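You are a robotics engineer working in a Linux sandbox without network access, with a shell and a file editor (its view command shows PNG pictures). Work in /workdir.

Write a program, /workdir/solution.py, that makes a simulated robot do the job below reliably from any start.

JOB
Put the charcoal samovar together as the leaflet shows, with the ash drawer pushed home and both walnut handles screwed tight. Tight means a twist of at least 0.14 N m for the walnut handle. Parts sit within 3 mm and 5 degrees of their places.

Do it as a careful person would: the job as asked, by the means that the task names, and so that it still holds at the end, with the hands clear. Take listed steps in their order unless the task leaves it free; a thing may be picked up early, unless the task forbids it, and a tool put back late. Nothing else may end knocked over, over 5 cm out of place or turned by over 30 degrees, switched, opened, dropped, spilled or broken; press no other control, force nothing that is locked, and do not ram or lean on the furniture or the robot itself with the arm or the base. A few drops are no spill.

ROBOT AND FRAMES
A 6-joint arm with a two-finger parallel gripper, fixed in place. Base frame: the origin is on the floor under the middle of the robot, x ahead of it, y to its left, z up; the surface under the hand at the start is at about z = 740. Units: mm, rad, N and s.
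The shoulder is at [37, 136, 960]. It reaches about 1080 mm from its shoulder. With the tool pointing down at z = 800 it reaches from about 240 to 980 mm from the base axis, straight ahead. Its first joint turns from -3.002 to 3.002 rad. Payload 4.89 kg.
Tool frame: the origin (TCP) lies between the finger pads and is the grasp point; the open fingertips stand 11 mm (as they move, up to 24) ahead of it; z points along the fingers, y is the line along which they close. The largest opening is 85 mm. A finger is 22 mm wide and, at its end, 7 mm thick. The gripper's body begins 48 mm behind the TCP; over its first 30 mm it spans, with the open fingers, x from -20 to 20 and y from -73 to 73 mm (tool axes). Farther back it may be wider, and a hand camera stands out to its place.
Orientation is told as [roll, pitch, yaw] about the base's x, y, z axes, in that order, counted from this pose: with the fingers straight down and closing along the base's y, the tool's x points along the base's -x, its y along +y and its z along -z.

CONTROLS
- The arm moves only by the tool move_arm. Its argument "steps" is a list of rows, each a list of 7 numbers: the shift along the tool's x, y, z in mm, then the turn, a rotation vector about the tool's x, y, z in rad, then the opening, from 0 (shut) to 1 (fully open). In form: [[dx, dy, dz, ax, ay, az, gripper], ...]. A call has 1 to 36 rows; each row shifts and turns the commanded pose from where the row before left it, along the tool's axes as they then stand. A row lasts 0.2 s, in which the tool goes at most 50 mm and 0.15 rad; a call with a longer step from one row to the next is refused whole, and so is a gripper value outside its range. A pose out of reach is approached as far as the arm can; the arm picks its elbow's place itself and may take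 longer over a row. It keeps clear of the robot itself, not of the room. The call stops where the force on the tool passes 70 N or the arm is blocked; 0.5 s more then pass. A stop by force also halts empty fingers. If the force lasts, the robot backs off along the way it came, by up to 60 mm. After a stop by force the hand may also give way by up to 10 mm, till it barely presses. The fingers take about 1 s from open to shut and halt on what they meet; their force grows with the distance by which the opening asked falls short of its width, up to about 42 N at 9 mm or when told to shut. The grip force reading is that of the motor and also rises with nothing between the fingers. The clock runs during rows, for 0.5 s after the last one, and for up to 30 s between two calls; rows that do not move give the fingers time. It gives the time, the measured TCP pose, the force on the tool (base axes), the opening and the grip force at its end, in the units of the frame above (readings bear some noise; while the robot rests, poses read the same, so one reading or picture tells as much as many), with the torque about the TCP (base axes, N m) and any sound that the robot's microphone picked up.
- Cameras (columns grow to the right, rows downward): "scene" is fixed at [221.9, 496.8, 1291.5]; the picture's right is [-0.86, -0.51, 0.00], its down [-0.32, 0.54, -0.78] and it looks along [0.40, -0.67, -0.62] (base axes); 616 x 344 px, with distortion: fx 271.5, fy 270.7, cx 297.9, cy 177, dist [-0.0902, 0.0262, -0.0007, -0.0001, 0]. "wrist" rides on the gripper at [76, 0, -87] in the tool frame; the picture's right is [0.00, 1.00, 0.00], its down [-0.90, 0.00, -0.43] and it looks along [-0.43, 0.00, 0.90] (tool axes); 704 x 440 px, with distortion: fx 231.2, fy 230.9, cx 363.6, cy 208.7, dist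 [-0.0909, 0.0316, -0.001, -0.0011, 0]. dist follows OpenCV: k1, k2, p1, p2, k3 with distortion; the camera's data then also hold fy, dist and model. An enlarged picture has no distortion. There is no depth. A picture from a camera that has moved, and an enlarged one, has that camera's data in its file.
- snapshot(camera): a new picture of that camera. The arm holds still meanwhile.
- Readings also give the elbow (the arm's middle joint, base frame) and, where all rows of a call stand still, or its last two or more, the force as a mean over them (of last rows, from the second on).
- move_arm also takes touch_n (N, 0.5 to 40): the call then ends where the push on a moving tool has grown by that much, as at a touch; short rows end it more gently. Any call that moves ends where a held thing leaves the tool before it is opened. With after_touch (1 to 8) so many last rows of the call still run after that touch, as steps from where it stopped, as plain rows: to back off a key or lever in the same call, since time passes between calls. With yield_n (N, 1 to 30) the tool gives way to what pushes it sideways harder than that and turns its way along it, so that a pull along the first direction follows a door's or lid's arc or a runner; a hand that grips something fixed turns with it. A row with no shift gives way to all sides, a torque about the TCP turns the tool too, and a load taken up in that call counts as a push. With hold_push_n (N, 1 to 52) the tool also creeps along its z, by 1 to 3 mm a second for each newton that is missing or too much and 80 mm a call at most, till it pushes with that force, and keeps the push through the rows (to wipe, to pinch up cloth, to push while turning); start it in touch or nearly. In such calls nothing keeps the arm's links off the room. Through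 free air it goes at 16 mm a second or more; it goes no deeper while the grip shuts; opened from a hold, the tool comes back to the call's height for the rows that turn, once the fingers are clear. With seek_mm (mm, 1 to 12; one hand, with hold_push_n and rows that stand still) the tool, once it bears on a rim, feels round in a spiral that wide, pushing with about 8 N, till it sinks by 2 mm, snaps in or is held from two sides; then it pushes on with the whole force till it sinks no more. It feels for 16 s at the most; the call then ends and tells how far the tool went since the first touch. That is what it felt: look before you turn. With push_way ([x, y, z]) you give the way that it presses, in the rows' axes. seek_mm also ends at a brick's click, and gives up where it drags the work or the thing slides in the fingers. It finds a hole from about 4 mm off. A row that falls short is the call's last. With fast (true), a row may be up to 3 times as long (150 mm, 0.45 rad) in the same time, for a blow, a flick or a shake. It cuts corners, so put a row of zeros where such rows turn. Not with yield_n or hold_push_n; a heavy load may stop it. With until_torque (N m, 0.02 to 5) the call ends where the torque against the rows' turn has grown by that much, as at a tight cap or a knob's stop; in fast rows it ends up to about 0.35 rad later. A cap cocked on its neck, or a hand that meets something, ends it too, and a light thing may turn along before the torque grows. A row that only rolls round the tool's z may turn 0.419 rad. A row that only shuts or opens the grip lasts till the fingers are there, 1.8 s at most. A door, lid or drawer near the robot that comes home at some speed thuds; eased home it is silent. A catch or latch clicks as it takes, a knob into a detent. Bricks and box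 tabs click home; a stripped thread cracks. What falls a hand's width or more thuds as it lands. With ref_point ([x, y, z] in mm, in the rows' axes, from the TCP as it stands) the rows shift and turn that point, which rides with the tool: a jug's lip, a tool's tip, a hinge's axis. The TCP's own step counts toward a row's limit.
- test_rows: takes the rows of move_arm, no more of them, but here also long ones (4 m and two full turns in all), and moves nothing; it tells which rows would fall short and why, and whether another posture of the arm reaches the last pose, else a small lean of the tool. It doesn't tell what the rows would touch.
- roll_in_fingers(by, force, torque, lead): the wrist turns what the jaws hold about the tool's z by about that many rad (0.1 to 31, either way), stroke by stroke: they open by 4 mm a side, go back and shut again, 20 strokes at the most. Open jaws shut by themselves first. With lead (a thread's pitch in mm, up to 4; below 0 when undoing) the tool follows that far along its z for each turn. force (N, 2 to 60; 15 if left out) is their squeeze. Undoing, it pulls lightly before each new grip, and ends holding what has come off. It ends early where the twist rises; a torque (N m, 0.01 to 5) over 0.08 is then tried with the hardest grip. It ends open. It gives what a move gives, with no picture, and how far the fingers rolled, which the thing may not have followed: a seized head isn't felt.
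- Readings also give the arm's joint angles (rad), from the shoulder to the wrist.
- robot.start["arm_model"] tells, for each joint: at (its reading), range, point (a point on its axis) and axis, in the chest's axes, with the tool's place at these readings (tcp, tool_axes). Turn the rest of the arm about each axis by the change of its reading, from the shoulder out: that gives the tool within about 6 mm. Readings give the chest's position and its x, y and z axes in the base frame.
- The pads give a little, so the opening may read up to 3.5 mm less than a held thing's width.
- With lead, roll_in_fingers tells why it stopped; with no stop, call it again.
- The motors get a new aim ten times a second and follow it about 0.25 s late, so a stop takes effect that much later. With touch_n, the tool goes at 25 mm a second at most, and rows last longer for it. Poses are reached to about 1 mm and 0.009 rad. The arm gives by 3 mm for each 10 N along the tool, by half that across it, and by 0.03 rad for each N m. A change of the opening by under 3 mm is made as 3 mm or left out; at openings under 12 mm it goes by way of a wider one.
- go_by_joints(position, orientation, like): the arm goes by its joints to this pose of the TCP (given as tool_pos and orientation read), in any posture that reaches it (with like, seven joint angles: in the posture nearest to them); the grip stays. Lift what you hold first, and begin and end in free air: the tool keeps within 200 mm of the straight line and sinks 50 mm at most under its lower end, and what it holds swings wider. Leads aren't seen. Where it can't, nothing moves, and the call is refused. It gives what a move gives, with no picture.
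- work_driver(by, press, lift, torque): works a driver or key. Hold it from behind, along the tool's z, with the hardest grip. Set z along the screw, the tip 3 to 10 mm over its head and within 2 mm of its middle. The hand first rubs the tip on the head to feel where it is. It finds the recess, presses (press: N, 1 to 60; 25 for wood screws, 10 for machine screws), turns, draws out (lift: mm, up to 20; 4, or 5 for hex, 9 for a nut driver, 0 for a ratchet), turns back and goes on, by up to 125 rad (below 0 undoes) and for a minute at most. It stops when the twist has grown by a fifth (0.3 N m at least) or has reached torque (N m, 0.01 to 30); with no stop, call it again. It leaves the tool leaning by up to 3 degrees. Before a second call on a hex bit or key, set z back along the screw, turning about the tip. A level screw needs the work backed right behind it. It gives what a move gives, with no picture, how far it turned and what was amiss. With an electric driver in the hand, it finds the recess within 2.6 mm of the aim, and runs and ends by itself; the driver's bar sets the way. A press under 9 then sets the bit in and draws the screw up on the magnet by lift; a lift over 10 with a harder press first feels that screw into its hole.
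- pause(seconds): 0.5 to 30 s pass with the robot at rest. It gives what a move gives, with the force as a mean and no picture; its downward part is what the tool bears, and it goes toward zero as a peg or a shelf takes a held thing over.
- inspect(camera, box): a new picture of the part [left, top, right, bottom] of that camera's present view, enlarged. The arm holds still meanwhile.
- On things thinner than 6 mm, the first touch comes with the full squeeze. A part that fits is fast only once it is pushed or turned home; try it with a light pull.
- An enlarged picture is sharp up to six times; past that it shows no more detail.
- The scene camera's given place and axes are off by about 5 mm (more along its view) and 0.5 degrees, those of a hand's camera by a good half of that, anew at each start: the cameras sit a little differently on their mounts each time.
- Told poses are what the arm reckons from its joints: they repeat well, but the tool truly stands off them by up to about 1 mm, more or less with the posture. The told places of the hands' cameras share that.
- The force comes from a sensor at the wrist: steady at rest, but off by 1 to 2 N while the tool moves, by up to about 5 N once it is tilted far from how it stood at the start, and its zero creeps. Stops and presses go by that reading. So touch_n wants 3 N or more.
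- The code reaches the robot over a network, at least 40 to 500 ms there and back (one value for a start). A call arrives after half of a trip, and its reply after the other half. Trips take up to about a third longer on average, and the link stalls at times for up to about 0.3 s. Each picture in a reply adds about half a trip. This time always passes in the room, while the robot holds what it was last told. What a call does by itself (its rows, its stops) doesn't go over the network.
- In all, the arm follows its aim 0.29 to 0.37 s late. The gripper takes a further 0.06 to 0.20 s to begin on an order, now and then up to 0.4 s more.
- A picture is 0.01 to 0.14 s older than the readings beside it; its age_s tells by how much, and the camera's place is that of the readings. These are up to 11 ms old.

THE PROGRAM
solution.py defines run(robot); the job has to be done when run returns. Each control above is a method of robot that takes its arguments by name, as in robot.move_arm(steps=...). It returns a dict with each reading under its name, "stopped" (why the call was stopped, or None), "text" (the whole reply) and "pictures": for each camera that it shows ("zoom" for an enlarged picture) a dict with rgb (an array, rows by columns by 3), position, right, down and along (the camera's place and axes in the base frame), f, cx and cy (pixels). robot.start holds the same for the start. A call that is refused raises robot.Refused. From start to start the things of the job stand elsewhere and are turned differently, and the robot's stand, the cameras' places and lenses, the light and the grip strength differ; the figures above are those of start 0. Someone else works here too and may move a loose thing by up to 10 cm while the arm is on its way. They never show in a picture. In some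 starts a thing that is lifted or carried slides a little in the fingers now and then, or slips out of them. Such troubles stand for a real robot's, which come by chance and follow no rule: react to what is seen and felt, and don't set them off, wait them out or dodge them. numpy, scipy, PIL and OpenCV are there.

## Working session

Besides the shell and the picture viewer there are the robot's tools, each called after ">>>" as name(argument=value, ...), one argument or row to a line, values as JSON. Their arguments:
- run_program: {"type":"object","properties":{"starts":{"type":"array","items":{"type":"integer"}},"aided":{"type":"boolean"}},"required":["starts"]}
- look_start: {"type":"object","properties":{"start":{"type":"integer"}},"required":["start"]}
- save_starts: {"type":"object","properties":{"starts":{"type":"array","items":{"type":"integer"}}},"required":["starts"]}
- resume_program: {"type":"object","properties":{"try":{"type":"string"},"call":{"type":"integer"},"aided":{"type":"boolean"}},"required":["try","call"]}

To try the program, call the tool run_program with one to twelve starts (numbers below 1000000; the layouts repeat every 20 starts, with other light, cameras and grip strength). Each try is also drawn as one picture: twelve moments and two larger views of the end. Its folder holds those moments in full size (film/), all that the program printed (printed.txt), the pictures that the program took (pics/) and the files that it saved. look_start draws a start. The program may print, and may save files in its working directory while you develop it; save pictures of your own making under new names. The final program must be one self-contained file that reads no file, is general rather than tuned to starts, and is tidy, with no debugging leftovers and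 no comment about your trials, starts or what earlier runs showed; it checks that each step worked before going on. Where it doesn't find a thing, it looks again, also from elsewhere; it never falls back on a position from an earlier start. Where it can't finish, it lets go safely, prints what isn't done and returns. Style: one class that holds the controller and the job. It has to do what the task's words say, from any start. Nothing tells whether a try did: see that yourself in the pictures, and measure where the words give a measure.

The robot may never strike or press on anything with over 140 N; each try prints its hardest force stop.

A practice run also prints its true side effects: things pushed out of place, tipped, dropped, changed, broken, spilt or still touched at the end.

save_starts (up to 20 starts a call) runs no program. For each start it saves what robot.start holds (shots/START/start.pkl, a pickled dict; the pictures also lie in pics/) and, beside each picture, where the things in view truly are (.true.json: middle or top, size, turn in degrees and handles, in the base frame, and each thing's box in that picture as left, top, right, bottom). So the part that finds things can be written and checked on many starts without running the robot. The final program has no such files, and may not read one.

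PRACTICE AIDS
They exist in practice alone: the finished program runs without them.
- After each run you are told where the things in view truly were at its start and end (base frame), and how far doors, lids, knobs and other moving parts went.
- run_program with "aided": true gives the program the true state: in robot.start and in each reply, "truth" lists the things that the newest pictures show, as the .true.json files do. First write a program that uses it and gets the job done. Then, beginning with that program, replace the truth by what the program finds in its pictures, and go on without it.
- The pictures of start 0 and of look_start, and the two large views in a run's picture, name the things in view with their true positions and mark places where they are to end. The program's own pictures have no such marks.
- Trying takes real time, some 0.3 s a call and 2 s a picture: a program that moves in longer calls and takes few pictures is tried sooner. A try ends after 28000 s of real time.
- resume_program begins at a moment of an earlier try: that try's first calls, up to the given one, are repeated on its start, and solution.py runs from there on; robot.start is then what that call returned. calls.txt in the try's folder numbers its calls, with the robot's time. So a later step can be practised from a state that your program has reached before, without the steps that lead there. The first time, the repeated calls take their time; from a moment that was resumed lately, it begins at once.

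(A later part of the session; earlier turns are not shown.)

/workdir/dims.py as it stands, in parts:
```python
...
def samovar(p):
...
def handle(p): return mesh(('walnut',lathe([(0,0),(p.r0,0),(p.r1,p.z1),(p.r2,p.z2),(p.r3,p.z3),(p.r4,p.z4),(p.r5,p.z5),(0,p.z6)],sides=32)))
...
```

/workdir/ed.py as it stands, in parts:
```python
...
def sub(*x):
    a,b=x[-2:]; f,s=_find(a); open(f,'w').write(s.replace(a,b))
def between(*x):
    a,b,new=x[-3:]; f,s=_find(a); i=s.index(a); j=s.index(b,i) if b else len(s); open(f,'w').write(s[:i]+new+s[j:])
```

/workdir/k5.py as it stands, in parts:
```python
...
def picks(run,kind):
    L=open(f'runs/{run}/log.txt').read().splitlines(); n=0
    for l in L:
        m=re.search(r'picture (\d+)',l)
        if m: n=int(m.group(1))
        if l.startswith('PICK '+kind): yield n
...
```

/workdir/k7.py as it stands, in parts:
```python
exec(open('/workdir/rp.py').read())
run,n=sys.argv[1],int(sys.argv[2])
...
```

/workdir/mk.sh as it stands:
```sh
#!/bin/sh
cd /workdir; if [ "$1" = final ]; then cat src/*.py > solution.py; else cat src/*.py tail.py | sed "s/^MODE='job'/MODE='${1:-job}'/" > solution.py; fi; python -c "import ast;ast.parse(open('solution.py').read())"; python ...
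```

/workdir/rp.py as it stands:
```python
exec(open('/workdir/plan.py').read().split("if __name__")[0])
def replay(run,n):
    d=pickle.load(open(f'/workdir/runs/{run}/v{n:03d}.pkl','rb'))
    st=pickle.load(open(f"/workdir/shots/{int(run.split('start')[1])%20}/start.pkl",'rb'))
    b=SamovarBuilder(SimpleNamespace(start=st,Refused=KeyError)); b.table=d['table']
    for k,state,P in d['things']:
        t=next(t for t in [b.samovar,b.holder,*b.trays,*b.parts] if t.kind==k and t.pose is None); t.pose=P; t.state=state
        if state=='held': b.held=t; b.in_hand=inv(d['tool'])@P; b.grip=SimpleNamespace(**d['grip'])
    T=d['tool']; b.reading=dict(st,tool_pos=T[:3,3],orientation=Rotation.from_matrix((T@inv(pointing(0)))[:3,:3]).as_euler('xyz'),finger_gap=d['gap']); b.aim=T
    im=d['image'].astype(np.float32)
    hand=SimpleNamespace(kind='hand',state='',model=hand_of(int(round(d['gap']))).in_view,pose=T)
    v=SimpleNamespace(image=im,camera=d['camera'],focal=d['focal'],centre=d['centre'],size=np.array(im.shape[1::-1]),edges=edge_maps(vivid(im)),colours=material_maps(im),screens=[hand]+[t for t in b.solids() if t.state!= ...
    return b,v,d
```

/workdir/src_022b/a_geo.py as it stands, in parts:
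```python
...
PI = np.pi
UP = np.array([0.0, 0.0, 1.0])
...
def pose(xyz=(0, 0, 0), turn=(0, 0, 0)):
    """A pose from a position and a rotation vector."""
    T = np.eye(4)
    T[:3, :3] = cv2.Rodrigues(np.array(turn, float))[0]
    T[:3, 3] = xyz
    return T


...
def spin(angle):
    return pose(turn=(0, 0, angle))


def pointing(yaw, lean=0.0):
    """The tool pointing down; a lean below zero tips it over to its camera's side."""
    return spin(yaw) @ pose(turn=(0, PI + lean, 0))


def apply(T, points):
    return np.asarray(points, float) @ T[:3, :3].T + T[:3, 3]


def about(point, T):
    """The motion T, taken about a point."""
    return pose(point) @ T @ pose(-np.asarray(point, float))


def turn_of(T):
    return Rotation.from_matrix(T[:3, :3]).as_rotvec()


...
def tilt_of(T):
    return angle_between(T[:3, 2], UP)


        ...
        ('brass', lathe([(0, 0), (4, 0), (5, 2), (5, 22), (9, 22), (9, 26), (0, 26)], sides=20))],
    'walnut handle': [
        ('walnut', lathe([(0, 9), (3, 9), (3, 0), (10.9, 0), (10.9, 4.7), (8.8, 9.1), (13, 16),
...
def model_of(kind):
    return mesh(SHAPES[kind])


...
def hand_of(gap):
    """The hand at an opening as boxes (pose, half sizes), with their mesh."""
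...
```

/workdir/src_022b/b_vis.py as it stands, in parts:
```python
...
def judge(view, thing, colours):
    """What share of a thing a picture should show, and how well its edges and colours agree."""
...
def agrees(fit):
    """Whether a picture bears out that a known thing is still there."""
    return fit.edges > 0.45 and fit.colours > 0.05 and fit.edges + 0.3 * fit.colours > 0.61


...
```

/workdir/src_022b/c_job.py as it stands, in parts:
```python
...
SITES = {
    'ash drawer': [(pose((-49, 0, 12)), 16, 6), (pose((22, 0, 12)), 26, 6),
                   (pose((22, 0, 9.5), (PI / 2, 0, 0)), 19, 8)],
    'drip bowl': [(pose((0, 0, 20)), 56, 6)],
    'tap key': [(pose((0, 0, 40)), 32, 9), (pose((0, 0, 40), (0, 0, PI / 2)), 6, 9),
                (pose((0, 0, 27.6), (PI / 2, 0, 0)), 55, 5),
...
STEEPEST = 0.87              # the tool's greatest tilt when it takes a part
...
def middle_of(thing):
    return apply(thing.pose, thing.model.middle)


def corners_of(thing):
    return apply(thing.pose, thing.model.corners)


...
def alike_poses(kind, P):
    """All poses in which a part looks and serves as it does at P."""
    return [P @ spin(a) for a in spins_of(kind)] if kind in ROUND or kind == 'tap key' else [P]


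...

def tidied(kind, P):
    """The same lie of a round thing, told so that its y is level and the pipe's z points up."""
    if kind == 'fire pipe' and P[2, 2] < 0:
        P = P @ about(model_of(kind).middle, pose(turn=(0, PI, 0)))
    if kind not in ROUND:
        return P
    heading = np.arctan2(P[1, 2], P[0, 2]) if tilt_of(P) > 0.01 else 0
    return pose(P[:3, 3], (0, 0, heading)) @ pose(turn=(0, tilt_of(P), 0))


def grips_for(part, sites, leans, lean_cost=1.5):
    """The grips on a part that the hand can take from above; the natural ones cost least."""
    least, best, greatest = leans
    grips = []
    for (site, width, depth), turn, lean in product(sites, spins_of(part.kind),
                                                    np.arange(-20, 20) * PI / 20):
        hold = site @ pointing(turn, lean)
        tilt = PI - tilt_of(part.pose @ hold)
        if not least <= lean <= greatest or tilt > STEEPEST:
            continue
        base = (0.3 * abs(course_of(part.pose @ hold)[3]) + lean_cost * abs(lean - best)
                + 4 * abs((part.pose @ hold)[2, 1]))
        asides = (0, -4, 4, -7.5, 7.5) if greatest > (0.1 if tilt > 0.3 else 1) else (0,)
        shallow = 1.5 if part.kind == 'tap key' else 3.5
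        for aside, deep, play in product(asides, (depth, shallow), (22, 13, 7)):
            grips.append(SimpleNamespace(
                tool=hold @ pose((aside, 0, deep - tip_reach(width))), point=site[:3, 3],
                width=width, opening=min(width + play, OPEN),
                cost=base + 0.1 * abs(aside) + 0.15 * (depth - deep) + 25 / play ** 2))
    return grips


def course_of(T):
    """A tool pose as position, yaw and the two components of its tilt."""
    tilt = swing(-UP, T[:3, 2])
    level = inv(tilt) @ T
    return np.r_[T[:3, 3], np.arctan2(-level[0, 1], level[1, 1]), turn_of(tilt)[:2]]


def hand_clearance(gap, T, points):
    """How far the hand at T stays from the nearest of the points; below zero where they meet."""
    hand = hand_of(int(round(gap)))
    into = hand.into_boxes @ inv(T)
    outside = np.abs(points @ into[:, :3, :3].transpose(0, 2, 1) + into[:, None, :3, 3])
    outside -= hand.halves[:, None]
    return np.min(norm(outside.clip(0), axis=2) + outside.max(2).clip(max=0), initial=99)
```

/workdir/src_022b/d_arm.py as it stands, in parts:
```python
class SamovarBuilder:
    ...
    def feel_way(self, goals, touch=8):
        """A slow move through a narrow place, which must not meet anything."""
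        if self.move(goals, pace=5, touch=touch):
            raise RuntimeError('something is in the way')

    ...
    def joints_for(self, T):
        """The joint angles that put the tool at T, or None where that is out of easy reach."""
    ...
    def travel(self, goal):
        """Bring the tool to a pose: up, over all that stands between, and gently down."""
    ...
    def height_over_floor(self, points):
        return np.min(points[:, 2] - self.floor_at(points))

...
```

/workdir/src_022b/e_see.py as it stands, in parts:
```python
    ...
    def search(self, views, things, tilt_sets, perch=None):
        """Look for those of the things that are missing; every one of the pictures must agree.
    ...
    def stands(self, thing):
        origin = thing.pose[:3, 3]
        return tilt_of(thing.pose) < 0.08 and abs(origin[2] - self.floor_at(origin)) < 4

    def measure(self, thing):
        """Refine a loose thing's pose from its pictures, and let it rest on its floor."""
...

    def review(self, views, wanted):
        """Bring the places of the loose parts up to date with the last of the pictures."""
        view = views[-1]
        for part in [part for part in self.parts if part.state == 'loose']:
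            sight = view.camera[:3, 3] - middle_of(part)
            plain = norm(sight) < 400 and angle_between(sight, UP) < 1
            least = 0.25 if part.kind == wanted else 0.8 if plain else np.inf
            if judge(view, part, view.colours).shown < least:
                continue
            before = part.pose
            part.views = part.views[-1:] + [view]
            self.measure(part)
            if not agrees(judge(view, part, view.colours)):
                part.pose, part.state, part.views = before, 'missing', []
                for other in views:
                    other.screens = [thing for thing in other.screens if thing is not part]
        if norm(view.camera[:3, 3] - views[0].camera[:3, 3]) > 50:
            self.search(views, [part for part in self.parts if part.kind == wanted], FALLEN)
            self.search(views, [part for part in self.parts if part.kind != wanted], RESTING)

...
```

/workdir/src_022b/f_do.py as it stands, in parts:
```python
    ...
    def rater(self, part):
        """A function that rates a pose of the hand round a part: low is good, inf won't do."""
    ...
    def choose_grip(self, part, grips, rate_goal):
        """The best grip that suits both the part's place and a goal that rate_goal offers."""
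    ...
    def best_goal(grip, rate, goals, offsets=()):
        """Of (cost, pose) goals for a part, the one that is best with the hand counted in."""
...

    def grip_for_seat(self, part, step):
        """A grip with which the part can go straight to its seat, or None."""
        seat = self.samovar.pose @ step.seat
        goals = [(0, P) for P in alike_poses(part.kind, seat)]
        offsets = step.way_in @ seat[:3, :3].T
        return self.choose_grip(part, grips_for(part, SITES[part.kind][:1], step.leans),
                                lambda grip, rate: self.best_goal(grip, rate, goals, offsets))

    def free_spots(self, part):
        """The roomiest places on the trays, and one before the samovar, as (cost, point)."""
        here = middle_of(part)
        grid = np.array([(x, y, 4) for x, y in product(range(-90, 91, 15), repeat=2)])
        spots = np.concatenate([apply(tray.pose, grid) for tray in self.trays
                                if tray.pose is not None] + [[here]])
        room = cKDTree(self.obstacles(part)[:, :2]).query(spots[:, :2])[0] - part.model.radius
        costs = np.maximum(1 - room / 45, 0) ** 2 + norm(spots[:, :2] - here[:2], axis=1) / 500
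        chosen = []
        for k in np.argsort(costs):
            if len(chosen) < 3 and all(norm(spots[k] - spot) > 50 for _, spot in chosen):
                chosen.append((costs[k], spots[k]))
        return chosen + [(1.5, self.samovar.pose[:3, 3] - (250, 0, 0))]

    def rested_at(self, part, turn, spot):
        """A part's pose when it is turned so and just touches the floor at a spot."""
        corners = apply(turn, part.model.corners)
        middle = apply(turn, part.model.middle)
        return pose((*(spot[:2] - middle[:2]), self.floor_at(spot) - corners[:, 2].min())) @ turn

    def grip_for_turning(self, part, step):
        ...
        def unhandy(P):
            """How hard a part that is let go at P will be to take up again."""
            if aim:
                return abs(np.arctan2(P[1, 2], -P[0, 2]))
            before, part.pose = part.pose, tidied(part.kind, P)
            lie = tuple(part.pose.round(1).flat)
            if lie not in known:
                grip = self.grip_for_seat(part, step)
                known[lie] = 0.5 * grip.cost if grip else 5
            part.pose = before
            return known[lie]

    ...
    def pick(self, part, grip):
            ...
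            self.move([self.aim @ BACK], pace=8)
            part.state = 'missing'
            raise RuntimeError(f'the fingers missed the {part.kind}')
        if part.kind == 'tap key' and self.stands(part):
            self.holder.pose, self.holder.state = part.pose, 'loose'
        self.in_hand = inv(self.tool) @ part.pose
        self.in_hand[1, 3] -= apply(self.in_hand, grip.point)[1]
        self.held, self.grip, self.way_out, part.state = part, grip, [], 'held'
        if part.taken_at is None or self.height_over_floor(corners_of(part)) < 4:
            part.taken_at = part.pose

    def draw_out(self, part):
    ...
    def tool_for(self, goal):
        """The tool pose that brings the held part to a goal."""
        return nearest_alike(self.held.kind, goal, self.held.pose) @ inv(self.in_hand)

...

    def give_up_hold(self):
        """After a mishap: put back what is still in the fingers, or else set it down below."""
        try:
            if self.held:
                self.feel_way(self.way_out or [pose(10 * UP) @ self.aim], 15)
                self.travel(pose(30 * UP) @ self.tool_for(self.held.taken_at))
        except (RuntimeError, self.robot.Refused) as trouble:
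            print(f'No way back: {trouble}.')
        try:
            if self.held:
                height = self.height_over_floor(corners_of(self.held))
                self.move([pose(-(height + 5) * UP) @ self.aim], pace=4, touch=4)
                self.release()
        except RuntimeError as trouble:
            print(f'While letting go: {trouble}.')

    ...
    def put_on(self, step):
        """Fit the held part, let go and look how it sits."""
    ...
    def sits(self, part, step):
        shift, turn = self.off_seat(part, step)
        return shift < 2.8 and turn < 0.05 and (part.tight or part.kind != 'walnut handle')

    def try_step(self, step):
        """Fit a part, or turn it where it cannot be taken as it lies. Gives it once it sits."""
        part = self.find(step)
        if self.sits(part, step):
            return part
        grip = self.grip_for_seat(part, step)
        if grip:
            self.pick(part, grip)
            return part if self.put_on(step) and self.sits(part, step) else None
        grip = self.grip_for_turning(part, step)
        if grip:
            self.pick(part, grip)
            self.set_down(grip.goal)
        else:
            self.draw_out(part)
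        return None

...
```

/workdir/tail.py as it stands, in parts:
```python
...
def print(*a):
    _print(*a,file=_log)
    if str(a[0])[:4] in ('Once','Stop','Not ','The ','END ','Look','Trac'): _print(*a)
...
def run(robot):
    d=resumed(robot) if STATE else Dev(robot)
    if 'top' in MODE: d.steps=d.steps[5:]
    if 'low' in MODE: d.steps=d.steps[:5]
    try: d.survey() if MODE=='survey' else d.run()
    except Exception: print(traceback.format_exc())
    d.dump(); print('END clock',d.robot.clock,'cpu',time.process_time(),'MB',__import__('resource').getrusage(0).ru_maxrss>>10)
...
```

```bash
cd /workdir && cat > k8.py <<'E'
exec(open('/workdir/rp.py').read())
run,n=sys.argv[1],int(sys.argv[2])
b,v,d=replay(run,n)
part=next(p for p in b.parts if p.kind=='tap key'); step=next(s for s in b.steps if s.kind=='tap key')
np.set_printoptions(suppress=True,linewidth=150)
print(part.state,part.pose.round(3), 'over floor',b.height_over_floor(corners_of(part)))
rate=b.rater(part); seat=b.samovar.pose@step.seat
for g in sorted(grips_for(part,SITES[part.kind][:1],step.leans),key=lambda g:g.cost):
    if g.opening!=54: continue
    T=part.pose@g.tool
    print(round(g.cost,2),course_of(T)[3:].round(2),'floor',[round(b.height_over_floor(apply(T,hand_of(x).whole.corners)),1) for x in (32,54)],'rate',round(rate(g,T),2),'clear',round(hand_clearance(37,g.tool,part.model.cloud),1), 'seat',[round(rate(g,P@g.tool,step.way_in),2) for P in alike_poses(part.kind,seat)])
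E
python k8.py 023_start17 47;  python k8.py 023_start17 46 | head -5; sed -n 236,246p runs/023_start17/log.txt | cut -c1-200
```

```text
held [[   0.196    0.002    0.981  562.519]
 [   0.005   -1.       0.001 -364.998]
 [   0.981    0.005   -0.196  781.087]
 [   0.       0.       0.       1.   ]] over floor 23.17337690897432
1.24 [ 0.   -0.01  0.83] floor [np.float64(15.0), np.float64(17.0)] rate inf clear 2.6 seat [inf, np.float64(0.27)]
1.48 [ 0.   -0.01  0.67] floor [np.float64(15.3), np.float64(17.7)] rate 1.71 clear 2.6 seat [inf, np.float64(0.15)]
1.64 [ 0.   -0.01  0.83] floor [np.float64(12.0), np.float64(14.1)] rate inf clear 2.6 seat [inf, np.float64(0.0)]
1.64 [ 0.   -0.01  0.83] floor [np.float64(17.9), np.float64(20.0)] rate inf clear 2.6 seat [inf, np.float64(0.5)]
1.72 [ 0.   -0.01  0.51] floor [np.float64(15.9), np.float64(18.6)] rate 0.12 clear 2.6 seat [inf, np.float64(0.11)]
1.88 [ 0.   -0.01  0.67] floor [np.float64(12.8), np.float64(15.2)] rate inf clear 2.6 seat [inf, 0.0]
1.88 [ 0.   -0.01  0.67] floor [np.float64(17.7), np.float64(20.1)] rate 0.38 clear 2.6 seat [inf, np.float64(0.53)]
1.99 [ 0.   -0.01  0.83] floor [np.float64(9.4), np.float64(11.5)] rate inf clear 2.6 seat [inf, 0.0]
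1.99 [ 0.   -0.01  0.83] floor [np.float64(20.5), np.float64(22.5)] rate 0.93 clear 2.6 seat [inf, np.float64(0.62)]
2.12 [ 0.   -0.01  0.51] floor [np.float64(14.0), np.float64(16.6)] rate 0.92 clear 2.6 seat [inf, np.float64(0.02)]
2.12 [ 0.   -0.01  0.51] floor [np.float64(17.9), np.float64(20.5)] rate 0.0 clear 2.6 seat [inf, np.float64(0.54)]
2.23 [ 0.   -0.01  0.67] floor [np.float64(10.6), np.float64(13.0)] rate inf clear 2.6 seat [inf, 0.0]
2.23 [ 0.   -0.01  0.67] floor [np.float64(19.9), np.float64(22.3)] rate 0.0 clear 2.6 seat [inf, np.float64(0.61)]
2.37 [ 0.   -0.01  0.83] floor [np.float64(20.0), np.float64(22.1)] rate inf clear 2.6 seat [inf, 0.0]
2.47 [ 0.   -0.01  0.51] floor [np.float64(12.2), np.float64(14.9)] rate 2.02 clear 2.6 seat [inf, np.float64(0.01)]
2.47 [ 0.   -0.01  0.51] floor [np.float64(19.6), np.float64(22.3)] rate 0.0 clear 2.6 seat [inf, np.float64(0.7)]
2.61 [ 0.   -0.01  0.67] floor [np.float64(21.1), np.float64(23.6)] rate 0.57 clear 2.6 seat [inf, 0.0]
2.67 [-3.14 -0.01  0.83] floor [np.float64(15.0), np.float64(17.0)] rate inf clear 2.6 seat [inf, np.float64(0.27)]
2.77 [ 0.   -0.01  0.83] floor [np.float64(17.1), np.float64(19.2)] rate inf clear 2.6 seat [inf, 0.0]
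2.77 [ 0.   -0.01  0.83] floor [np.float64(23.0), np.float64(25.1)] rate 1.72 clear 2.6 seat [inf, np.float64(0.01)]
2.84 [ 0.   -0.01  0.51] floor [np.float64(22.5), np.float64(25.1)] rate 0.0 clear 2.6 seat [inf, np.float64(0.04)]
2.9 [-3.14 -0.01  0.67] floor [np.float64(15.3), np.float64(17.7)] rate 1.71 clear 2.6 seat [inf, np.float64(0.15)]
3.01 [ 0.   -0.01  0.67] floor [np.float64(18.7), np.float64(21.1)] rate 1.34 clear 2.6 seat [inf, 0.0]
3.01 [ 0.   -0.01  0.67] floor [np.float64(23.6), np.float64(26.0)] rate 0.06 clear 2.6 seat [inf, np.float64(0.06)]
3.07 [-3.14 -0.01  0.83] floor [np.float64(17.9), np.float64(20.0)] rate inf clear 2.6 seat [inf, np.float64(0.5)]
3.07 [-3.14 -0.01  0.83] floor [np.float64(12.0), np.float64(14.1)] rate inf clear 2.6 seat [inf, np.float64(0.0)]
3.12 [ 0.   -0.01  0.83] floor [np.float64(14.5), np.float64(16.6)] rate inf clear 2.6 seat [inf, 0.0]
3.12 [ 0.   -0.01  0.83] floor [np.float64(25.6), np.float64(27.6)] rate 0.69 clear 2.6 seat [inf, np.float64(0.06)]
3.14 [-3.14 -0.01  0.51] floor [np.float64(15.9), np.float64(18.6)] rate 0.12 clear 2.6 seat [inf, np.float64(0.11)]
3.24 [ 0.   -0.01  0.51] floor [np.float64(20.5), np.float64(23.2)] rate 0.01 clear 2.6 seat [inf, np.float64(0.01)]
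3.24 [ 0.   -0.01  0.51] floor [np.float64(24.4), np.float64(27.1)] rate 0.0 clear 2.6 seat [inf, np.float64(0.26)]
3.3 [-3.14 -0.01  0.67] floor [np.float64(17.7), np.float64(20.1)] rate 0.38 clear 2.6 seat [inf, np.float64(0.53)]
3.3 [-3.14 -0.01  0.67] floor [np.float64(12.8), np.float64(15.2)] rate inf clear 2.6 seat [inf, 0.0]
3.36 [ 0.   -0.01  0.67] floor [np.float64(16.5), np.float64(18.9)] rate inf clear 2.6 seat [inf, 0.0]
3.36 [ 0.   -0.01  0.67] floor [np.float64(25.8), np.float64(28.2)] rate 0.0 clear 2.6 seat [inf, np.float64(0.25)]
3.42 [-3.14 -0.01  0.83] floor [np.float64(20.5), np.float64(22.5)] rate inf clear 2.6 seat [inf, np.float64(0.62)]
3.42 [-3.14 -0.01  0.83] floor [np.float64(9.4), np.float64(11.5)] rate inf clear 2.6 seat [inf, 0.0]
3.54 [-3.14 -0.01  0.51] floor [np.float64(17.9), np.float64(20.5)] rate 0.0 clear 2.6 seat [inf, np.float64(0.53)]
3.54 [-3.14 -0.01  0.51] floor [np.float64(14.0), np.float64(16.6)] rate 0.92 clear 2.6 seat [inf, np.float64(0.02)]
3.59 [ 0.   -0.01  0.51] floor [np.float64(18.8), np.float64(21.5)] rate 0.13 clear 2.6 seat [inf, np.float64(0.0)]
3.59 [ 0.   -0.01  0.51] floor [np.float64(26.1), np.float64(28.8)] rate 0.0 clear 2.6 seat [inf, np.float64(0.54)]
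3.65 [-3.14 -0.01  0.67] floor [np.float64(19.9), np.float64(22.3)] rate 0.0 clear 2.6 seat [inf, np.float64(0.61)]
3.65 [-3.14 -0.01  0.67] floor [np.float64(10.6), np.float64(13.0)] rate inf clear 2.6 seat [inf, 0.0]
3.79 [-3.14 -0.01  0.83] floor [np.float64(20.0), np.float64(22.1)] rate inf clear 2.6 seat [inf, 0.0]
3.89 [-3.14 -0.01  0.51] floor [np.float64(19.6), np.float64(22.3)] rate 0.0 clear 2.6 seat [inf, np.float64(0.7)]
3.89 [-3.14 -0.01  0.51] floor [np.float64(12.2), np.float64(14.9)] rate 2.02 clear 2.6 seat [inf, np.float64(0.01)]
4.03 [-3.14 -0.01  0.67] floor [np.float64(21.1), np.float64(23.6)] rate 0.57 clear 2.6 seat [inf, 0.0]
4.19 [-3.14 -0.01  0.83] floor [np.float64(23.0), np.float64(25.1)] rate inf clear 2.6 seat [inf, np.float64(0.01)]
4.19 [-3.14 -0.01  0.83] floor [np.float64(17.1), np.float64(19.2)] rate inf clear 2.6 seat [inf, 0.0]
4.26 [-3.14 -0.01  0.51] floor [np.float64(22.5), np.float64(25.1)] rate 0.0 clear 2.6 seat [inf, np.float64(0.04)]
4.43 [-3.14 -0.01  0.67] floor [np.float64(23.6), np.float64(26.0)] rate 0.06 clear 2.6 seat [inf, np.float64(0.06)]
4.43 [-3.14 -0.01  0.67] floor [np.float64(18.7), np.float64(21.1)] rate 1.34 clear 2.6 seat [inf, 0.0]
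4.54 [-3.14 -0.01  0.83] floor [np.float64(25.6), np.float64(27.6)] rate 2.14 clear 2.6 seat [inf, np.float64(0.06)]
4.54 [-3.14 -0.01  0.83] floor [np.float64(14.5), np.float64(16.6)] rate inf clear 2.6 seat [inf, 0.0]
4.66 [-3.14 -0.01  0.51] floor [np.float64(24.4), np.float64(27.1)] rate 0.0 clear 2.6 seat [inf, np.float64(0.25)]
4.66 [-3.14 -0.01  0.51] floor [np.float64(20.5), np.float64(23.2)] rate 0.01 clear 2.6 seat [inf, np.float64(0.01)]
4.78 [-3.14 -0.01  0.67] floor [np.float64(25.8), np.float64(28.2)] rate 0.0 clear 2.6 seat [inf, np.float64(0.25)]
4.78 [-3.14 -0.01  0.67] floor [np.float64(16.5), np.float64(18.9)] rate inf clear 2.6 seat [inf, 0.0]
5.01 [-3.14 -0.01  0.51] floor [np.float64(26.1), np.float64(28.8)] rate 0.0 clear 2.6 seat [inf, np.float64(0.54)]
5.01 [-3.14 -0.01  0.51] floor [np.float64(18.8), np.float64(21.5)] rate 0.13 clear 2.6 seat [inf, np.float64(0.0)]
loose [[   0.202    0.011    0.979  562.09 ]
 [   0.117   -0.993   -0.013 -364.414]
 [   0.972    0.118   -0.202  757.995]
 [   0.       0.       0.       1.   ]] over floor -0.005930097209443375
1.71 [-0.04 -0.1   0.83] floor [np.float64(-10.9), np.float64(-10.1)] rate inf clear 2.6 seat [inf, np.float64(0.27)]
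   #161 t577 move_arm n2  [573.7, -366.7, 773.8] [0.012, 0.52, 0.019] F[0.1, 0.6, 0.3] gap 32.4   
   #162 t580 move_arm n9  [598.8, -367.1, 816.9] [0.01, 0.52, 0.019] F[-0.2, 0.9, -0.1] gap 32.4   
   #163 t584 move_arm n16  [564.9, -364.9, 931.7] [0.002, -0.3, 0.0] F[-0.2, -1.0, -0.2] gap 85.2   
   #164 picture 44 f=482
      cpu 0.5 | holder:l s1.00 e0.83 c0.60  | tray:l s0.71 e0.87 c0.70 d[-0.4, 0.4, -4.7] t0/0 | ap key:l s1.00 e0.78 c0.88 d[-0.4, 0.3, 0.4] t102/101 | handle:l s1.00 e0.82 c0.87 d[-0.4, 0.3, -0.0] t
   #165 t588 move_arm n14  [571.9, -382.4, 933.6] [-0.004, -0.297, 0.798] F[0.4, 0.1, -0.4] gap 85.2   
   #166 picture 45 f=485
PICK tap key [562.1, -364.4, 758.0] tilt 1.77 cost 0.54 open 32 [ 0.01 -0.12  0.05] -> [0.   0.   0.04]
      cpu 46.2 | holder:l s1.00 e0.79 c0.61  | tray:l s0.47 e0.86 c0.82 d[-0.4, 0.4, -4.7] t0/0 | ap key:l s1.00 e0.75 c0.86 d[0.2, 0.2, 0.4] t102/101 | handle:l s1.00 e0.82 c0.80 d[0.3, 0.5, -0.0] t0
   #167 t623 move_arm n14  [568.6, -357.0, 925.1] [-0.115, 0.046, 0.009] F[-0.3, -0.2, 0.3] gap 31.7   
   #168 t628 move_arm n21 {'touch_n': 8} [567.0, -355.9, 826.2] [-0.117, 0.054, 0.009] F[-0.4, -0.1, 0.4] gap 31.7   
```

```bash
cd /workdir && cat ed.py && cat > p1.py <<'E'
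from ed import *
sub('''    least, best, greatest = leans
    grips = []
''','''    least, best, greatest = leans
    # A key that lies flat rocks over to one side; the fingers keep level all the same.
    up = part.pose[2, :3]
    rocked = np.arctan(up[1] / up[0]) if part.kind == 'tap key' and abs(up[0]) > 0.9 else 0
    grips = []
''')
sub('''        hold = site @ pointing(turn, lean)
''','''        hold = spin(rocked) @ site @ pointing(turn, lean)
''')
between('''    def grip_for_seat(self, part, step):''','''    def free_spots(''','''    def grip_for_seat(self, part, step):
        """A grip with which the part can go straight to its seat, or None.

        A lying key that the arm cannot bring in square goes in askew, and is turned later."""
        lying_key = part.kind == 'tap key' and tilt_of(part.pose) > 0.5
        grips = grips_for(part, SITES[part.kind][:1], step.leans)
        for askew in (0, 0.8, -0.8) if lying_key else (0,):
            seat = self.samovar.pose @ step.seat @ spin(askew)
            goals = [(0, P) for P in alike_poses(part.kind, seat)]
            offsets = step.way_in @ seat[:3, :3].T
            grip = self.choose_grip(part, grips,
                                    lambda grip, rate: self.best_goal(grip, rate, goals, offsets))
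            if grip:
                grip.step = SimpleNamespace(**dict(vars(step), seat=step.seat @ spin(askew)))
                return grip
        return None

''')
sub('''            return part if self.put_on(step) and self.sits(part, step) else None''','''            return part if self.put_on(grip.step) and self.sits(part, step) else None''')
sub('''            lie = tuple(part.pose.round(1).flat)
''','''            lie = tuple(np.r_[3 * part.pose[:3, :3].ravel(), middle_of(part) / 25].round())
''')
sub('''        if part.taken_at is None or self.height_over_floor(corners_of(part)) < 4:
            part.taken_at = part.pose
''','''        if self.stands(part):
            part.taken_at = part.pose
''')
between('''    def give_up_hold(self):''','''        except (RuntimeError, self.robot.Refused) as trouble:
            print(f'No way back''','''    def resting_place(self):
        """A tool pose that puts the held part back where it stood, or else on a free spot."""
        part = self.held
        if part.taken_at is not None:
            T = self.tool_for(part.taken_at)
            if PI - tilt_of(T) < STEEPEST + 0.05 and self.joints_for(T) is not None:
                return T
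        turn = pointing(0) @ pose(turn=turn_of(self.in_hand))
        return self.rested_at(part, turn, self.free_spots(part)[0][1]) @ inv(self.in_hand)

    def give_up_hold(self):
        """After a mishap: put aside what is still in the fingers, or else set it down below."""
        try:
            if self.held:
                self.feel_way(self.way_out or [pose(10 * UP) @ self.aim], 15)
                self.travel(pose(30 * UP) @ self.resting_place())
''')
sub('''    def review(self, views, wanted):''','''    def tell_ends(self, handle):
        """A handle looks much alike from both ends; take the way round that fits it better."""
        view = handle.views[-1]
        before, edges = handle.pose, judge(view, handle, view.colours).edges
        handle.pose = tidied(handle.kind, end_for_end(handle.kind, before))
        self.measure(handle)
        if judge(view, handle, view.colours).edges < edges + 0.06:
            handle.pose = before

    def review(self, views, wanted):''')
sub('''            self.measure(part)
            if not agrees(''','''            self.measure(part)
            if part.kind == wanted == 'walnut handle':
                self.tell_ends(part)
            if not agrees(''')
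sub('''def tidied(kind, P):''','''def end_for_end(kind, P):
    return P @ about(model_of(kind).middle, pose(turn=(0, PI, 0)))


def tidied(kind, P):''')
sub('''        P = P @ about(model_of(kind).middle, pose(turn=(0, PI, 0)))
    if kind not in''','''        P = end_for_end(kind, P)
    if kind not in''')
E
python p1.py; diff -r src src_022b | head -150
cat > h9.py <<'E'
exec(open('/workdir/rp.py').read())
import re
for run in sys.argv[1:]:
    L=open(f'runs/{run}/log.txt').read().splitlines(); n=0; ns=[]
    for l in L:
        m=re.search(r'picture (\d+)',l)
        if m: n=int(m.group(1))
        if l.startswith('PICK walnut'): ns+=[n,n+1]
    out=[]
    for n in ns[:8]:
        b,v,d=replay(run,n)
        for p in b.parts:
            if p.kind!='walnut handle' or p.state!='loose' or judge(v,p,v.colours).shown<0.25: continue
            p.views=[v]; b.measure(p); j=judge(v,p,v.colours); t=tilt_of(p.pose)
            P=p.pose; p.pose=tidied(p.kind,end_for_end(p.kind,P)); b.measure(p); out.append(f'{n}:t{t:.1f} s{j.shown:.1f} {j.edges:.2f}/{judge(v,p,v.colours).edges:.2f}'+(' <<<<' if judge(v,p,v.colours).edges>j.edges else '')); p.pose=P
    print(run,' | '.join(out),flush=True)
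E
(timeout 500 python h9.py 023_start18 023_start17 023_start1 020_start54 020_start56 020_start57 > o1.txt 2>&1 &) ; timeout 500 python h9.py 020_start58 020_start50 020_start55 020_start39 018_start59 023_start12 > o2.txt 2>&1; sleep 5; cat o1.txt o2.txt
```

```text
import glob
def _find(a):
    fs=[f for f in glob.glob('/workdir/src/*.py') if a in open(f).read()]
    assert len(fs)==1 and open(fs[0]).read().count(a)==1,(a,fs)
    return fs[0],open(fs[0]).read()
def sub(*x):
    a,b=x[-2:]; f,s=_find(a); open(f,'w').write(s.replace(a,b))
def between(*x):
    a,b,new=x[-3:]; f,s=_find(a); i=s.index(a); j=s.index(b,i) if b else len(s); open(f,'w').write(s[:i]+new+s[j:])
diff -r src/c_job.py src_022b/c_job.py
91,94d90
< def end_for_end(kind, P):
<     return P @ about(model_of(kind).middle, pose(turn=(0, PI, 0)))
< 
< 
98c94
<         P = end_for_end(kind, P)
---
>         P = P @ about(model_of(kind).middle, pose(turn=(0, PI, 0)))
108,110d103
<     # A key that lies flat rocks over to one side; the fingers keep level all the same.
<     up = part.pose[2, :3]
<     rocked = np.arctan(up[1] / up[0]) if part.kind == 'tap key' and abs(up[0]) > 0.9 else 0
114c107
<         hold = spin(rocked) @ site @ pointing(turn, lean)
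---
>         hold = site @ pointing(turn, lean)
diff -r src/e_see.py src_022b/e_see.py
101,109d100
<     def tell_ends(self, handle):
<         """A handle looks much alike from both ends; take the way round that fits it better."""
<         view = handle.views[-1]
<         before, edges = handle.pose, judge(view, handle, view.colours).edges
<         handle.pose = tidied(handle.kind, end_for_end(handle.kind, before))
<         self.measure(handle)
<         if judge(view, handle, view.colours).edges < edges + 0.06:
<             handle.pose = before
< 
122,123d112
<             if part.kind == wanted == 'walnut handle':
<                 self.tell_ends(part)
diff -r src/f_do.py src_022b/f_do.py
67,81c67,72
<         """A grip with which the part can go straight to its seat, or None.
< 
<         A lying key that the arm cannot bring in square goes in askew, and is turned later."""
<         lying_key = part.kind == 'tap key' and tilt_of(part.pose) > 0.5
<         grips = grips_for(part, SITES[part.kind][:1], step.leans)
<         for askew in (0, 0.8, -0.8) if lying_key else (0,):
<             seat = self.samovar.pose @ step.seat @ spin(askew)
<             goals = [(0, P) for P in alike_poses(part.kind, seat)]
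<             offsets = step.way_in @ seat[:3, :3].T
<             grip = self.choose_grip(part, grips,
<                                     lambda grip, rate: self.best_goal(grip, rate, goals, offsets))
<             if grip:
<                 grip.step = SimpleNamespace(**dict(vars(step), seat=step.seat @ spin(askew)))
<                 return grip
<         return None
---
>         """A grip with which the part can go straight to its seat, or None."""
>         seat = self.samovar.pose @ step.seat
>         goals = [(0, P) for P in alike_poses(part.kind, seat)]
>         offsets = step.way_in @ seat[:3, :3].T
>         return self.choose_grip(part, grips_for(part, SITES[part.kind][:1], step.leans),
>                                 lambda grip, rate: self.best_goal(grip, rate, goals, offsets))
122c113
<             lie = tuple(np.r_[3 * part.pose[:3, :3].ravel(), middle_of(part) / 25].round())
---
>             lie = tuple(part.pose.round(1).flat)
213c204
<         if self.stands(part):
---
>         if part.taken_at is None or self.height_over_floor(corners_of(part)) < 4:
275,284d265
<     def resting_place(self):
<         """A tool pose that puts the held part back where it stood, or else on a free spot."""
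<         part = self.held
<         if part.taken_at is not None:
<             T = self.tool_for(part.taken_at)
<             if PI - tilt_of(T) < STEEPEST + 0.05 and self.joints_for(T) is not None:
<                 return T
<         turn = pointing(0) @ pose(turn=turn_of(self.in_hand))
<         return self.rested_at(part, turn, self.free_spots(part)[0][1]) @ inv(self.in_hand)
< 
286c267
<         """After a mishap: put aside what is still in the fingers, or else set it down below."""
---
>         """After a mishap: put back what is still in the fingers, or else set it down below."""
290c271
<                 self.travel(pose(30 * UP) @ self.resting_place())
---
>                 self.travel(pose(30 * UP) @ self.tool_for(self.held.taken_at))
448c429
<             return part if self.put_on(grip.step) and self.sits(part, step) else None
---
>             return part if self.put_on(step) and self.sits(part, step) else None
023_start18 51:t1.6 s1.0 0.85/0.64 | 51:t0.0 s1.0 0.84/0.59 | 52:t1.6 s0.5 0.87/0.66 | 52:t0.0 s1.0 0.87/0.52 | 55:t1.6 s1.0 0.85/0.63 | 56:t1.6 s1.0 0.88/0.56 | 59:t0.0 s1.0 0.64/0.83 <<<< | 67:t0.0 s1.0 0.73/0.82 <<<< | 68:t0.0 s1.0 0.61/0.80 <<<<
023_start17 84:t0.0 s1.0 0.82/0.61 | 84:t0.0 s1.0 0.84/0.62 | 85:t0.0 s0.4 0.81/0.51 | 85:t0.0 s1.0 0.87/0.53 | 88:t0.0 s1.0 0.84/0.52 | 90:t0.0 s1.0 0.85/0.65 | 90:t0.0 s1.0 0.85/0.67 | 91:t0.0 s1.0 0.87/0.52 | 94:t1.6 s0.8 0.81/0.59 | 94:t0.0 s1.0 0.83/0.61 | 95:t0.0 s1.0 0.87/0.52
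023_start1 89:t0.0 s1.0 0.80/0.58 | 89:t1.6 s1.0 0.82/0.59 | 90:t0.0 s1.0 0.82/0.49 | 90:t1.6 s0.6 0.83/0.48 | 98:t0.0 s1.0 0.79/0.51 | 100:t1.6 s1.0 0.79/0.61 | 101:t1.6 s1.0 0.81/0.48 | 104:t0.0 s1.0 0.84/0.52
020_start54 27:t1.6 s1.0 0.78/0.56 | 27:t0.0 s1.0 0.81/0.62 | 28:t1.6 s0.5 0.81/0.50 | 28:t0.0 s1.0 0.83/0.52 | 32:t1.6 s1.0 0.74/0.54 | 33:t1.6 s1.0 0.81/0.52 | 36:t0.0 s1.0 0.79/0.60 | 37:t0.0 s1.0 0.84/0.53
020_start56 26:t1.6 s1.0 0.83/0.56 | 26:t0.0 s1.0 0.84/0.63 | 27:t1.6 s0.7 0.82/0.45 | 27:t0.0 s1.0 0.85/0.51 | 30:t1.6 s1.0 0.83/0.58 | 31:t1.6 s1.0 0.84/0.55 | 34:t0.0 s1.0 0.80/0.60 | 35:t0.0 s1.0 0.86/0.53
020_start57 26:t0.0 s1.0 0.78/0.56 | 26:t0.0 s1.0 0.80/0.58 | 27:t0.0 s1.0 0.84/0.51 | 27:t0.0 s0.7 0.86/0.50 | 31:t0.0 s1.0 0.82/0.58 | 32:t0.0 s1.0 0.84/0.50
020_start58 24:t0.0 s1.0 0.80/0.61 | 24:t1.6 s1.0 0.81/0.61 | 25:t0.0 s1.0 0.82/0.52 | 25:t1.6 s0.4 0.83/0.69 | 29:t1.6 s1.0 0.77/0.59 | 30:t1.6 s1.0 0.85/0.57 | 33:t1.6 s1.0 0.78/0.55 | 34:t1.6 s1.0 0.82/0.55 | 37:t0.0 s1.0 0.74/0.55 | 38:t0.0 s1.0 0.84/0.52
020_start50 26:t0.0 s1.0 0.81/0.58 | 26:t1.6 s1.0 0.84/0.66 | 27:t0.0 s1.0 0.85/0.51 | 30:t1.6 s1.0 0.82/0.59 | 31:t1.6 s1.0 0.91/0.52 | 34:t1.6 s1.0 0.85/0.56 | 35:t1.6 s1.0 0.86/0.52 | 38:t0.0 s1.0 0.78/0.59 | 39:t0.0 s1.0 0.84/0.50
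020_start55 30:t1.6 s1.0 0.77/0.55 | 30:t0.0 s1.0 0.80/0.64 | 31:t1.6 s0.5 0.85/0.43 | 31:t0.0 s1.0 0.83/0.51 | 34:t1.6 s1.0 0.74/0.56 | 35:t1.6 s1.0 0.78/0.46 | 38:t0.0 s1.0 0.78/0.59 | 39:t0.0 s1.0 0.85/0.53
020_start39 24:t0.0 s1.0 0.83/0.64 | 24:t1.6 s1.0 0.80/0.58 | 25:t0.0 s1.0 0.85/0.52 | 29:t1.6 s1.0 0.85/0.61 | 30:t1.6 s1.0 0.81/0.49 | 33:t0.0 s1.0 0.82/0.62 | 34:t0.0 s1.0 0.86/0.53
018_start59 23:t0.0 s1.0 0.82/0.61 | 23:t1.6 s1.0 0.79/0.59 | 24:t0.0 s1.0 0.85/0.54 | 27:t1.6 s1.0 0.83/0.60 | 28:t1.6 s1.0 0.84/0.54 | 31:t0.0 s1.0 0.81/0.59 | 32:t0.0 s1.0 0.84/0.52
023_start12 84:t0.0 s1.0 0.79/0.59 | 84:t0.0 s1.0 0.80/0.62 | 85:t0.0 s0.3 0.86/0.58 | 88:t0.0 s1.0 0.83/0.53 | 100:t0.0 s1.0 0.79/0.62 | 101:t0.0 s1.0 0.02/0.03 <<<< | 112:t0.0 s1.0 0.76/0.62 | 113:t0.0 s1.0 0.82/0.49
```

```bash
cd /workdir && (timeout 560 python k5.py "[('023_start1','tap key',1),('023_start1','tap key',2),('023_start12','tap key',1)]" > o1.txt 2>&1 &) ; timeout 560 python k5.py "[('023_start17','tap key',1),('023_start17','tap key',4),('023_start18','tap key',1),('023_start18','walnut handle',2)]" > o2.txt 2>&1; sleep 15; cat o1.txt o2.txt
```

```text
023_start1 39 tap key [ 473. -123.  754.] 1.74
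  tap key        2.5s cost 3.61 open 54 pick yaw 1.31 tilt [-0.47  0.13] -> yaw 0.78 tilt [ 0.89 -0.89]
023_start1 43 tap key [ 362. -187.  759.] 1.78
  tap key        2.8s cost 3.58 open 54 pick yaw 0.03 tilt [-0.02  0.52] -> yaw 0.70 tilt [ 0.81 -0.96]
023_start12 34 tap key [ 611. -299.  775.] 2.21
  tap key        TURN 0.0s 136.4s cost 2.45 open 32 pick yaw 1.77 tilt [-0.19  0.08] -> yaw -0.00 tilt [ 0.   -0.27] tilt after 1.77 moved [ -88. -106.  -17.]
  tap key        0.8s cost 3.10 open 54 pick yaw -0.00 tilt [0.   0.83] -> yaw 0.00 tilt [ 0.   -0.94]
023_start17 34 tap key [ 745. -264.  754.] 1.77
  tap key        TURN 2.2s 103.6s cost 0.45 open 32 pick yaw 1.31 tilt [-0.04  0.01] -> yaw 0.00 tilt [-0.07  0.04] tilt after 1.77 moved [-63. -70.   4.]
  tap key        0.9s cost 3.32 open 45 pick yaw -0.01 tilt [0.01 0.51] -> yaw -0.00 tilt [-0.   -1.25]
023_start17 46 tap key [ 562. -364.  758.] 1.77
  tap key        0.6s cost 3.58 open 54 pick yaw -0.01 tilt [0.01 0.52] -> yaw 0.12 tilt [ 0.15 -1.25]
023_start18 37 tap key [ 610. -226.  741.] 1.1
  tap key        TURN 0.0s 60.5s cost 2.28 open 19 pick yaw -1.60 tilt [ 0.63 -0.06] -> yaw -0.00 tilt [ 0.82 -0.17] tilt after 1.82 moved [ -93. -109.   32.]
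  tap key        TURN 0.0s 133.6s cost 1.96 open 17 pick yaw -0.17 tilt [0.08 0.1 ] -> yaw -0.00 tilt [0.77 0.03] tilt after 1.77 moved [-0. -1. -7.]
  tap key        1.2s cost 3.98 open 54 pick yaw 2.93 tilt [-0.17 -0.81] -> yaw 0.00 tilt [ 0.   -0.94]
023_start18 59 walnut handle [ 541. -362.  742.] 0.0
  walnut handle  1.3s cost 0.05 open 49 pick yaw -0.00 tilt [0. 0.] -> yaw -0.78 tilt [0. 0.]
```

```bash
cd /workdir && sed -i "s/    if 'low' in MODE: d.steps=d.steps\[:5\]/    if 'low' in MODE: d.steps=d.steps[2:4] if 'key' in MODE else d.steps[:5]/" tail.py && grep -n "'low' in MODE" tail.py && ./mk.sh drop_late_low_key
```

```text
84:    if 'low' in MODE: d.steps=d.steps[2:4] if 'key' in MODE else d.steps[:5]
93:        if p is not None and not getattr(p,'dropped',False) and _rng.random()<(0.8 if 'late' not in MODE else 1.0 if 'low' in MODE else 0.6): s.robot.__dict__['drop']=(s.grip.width+14)/85
```

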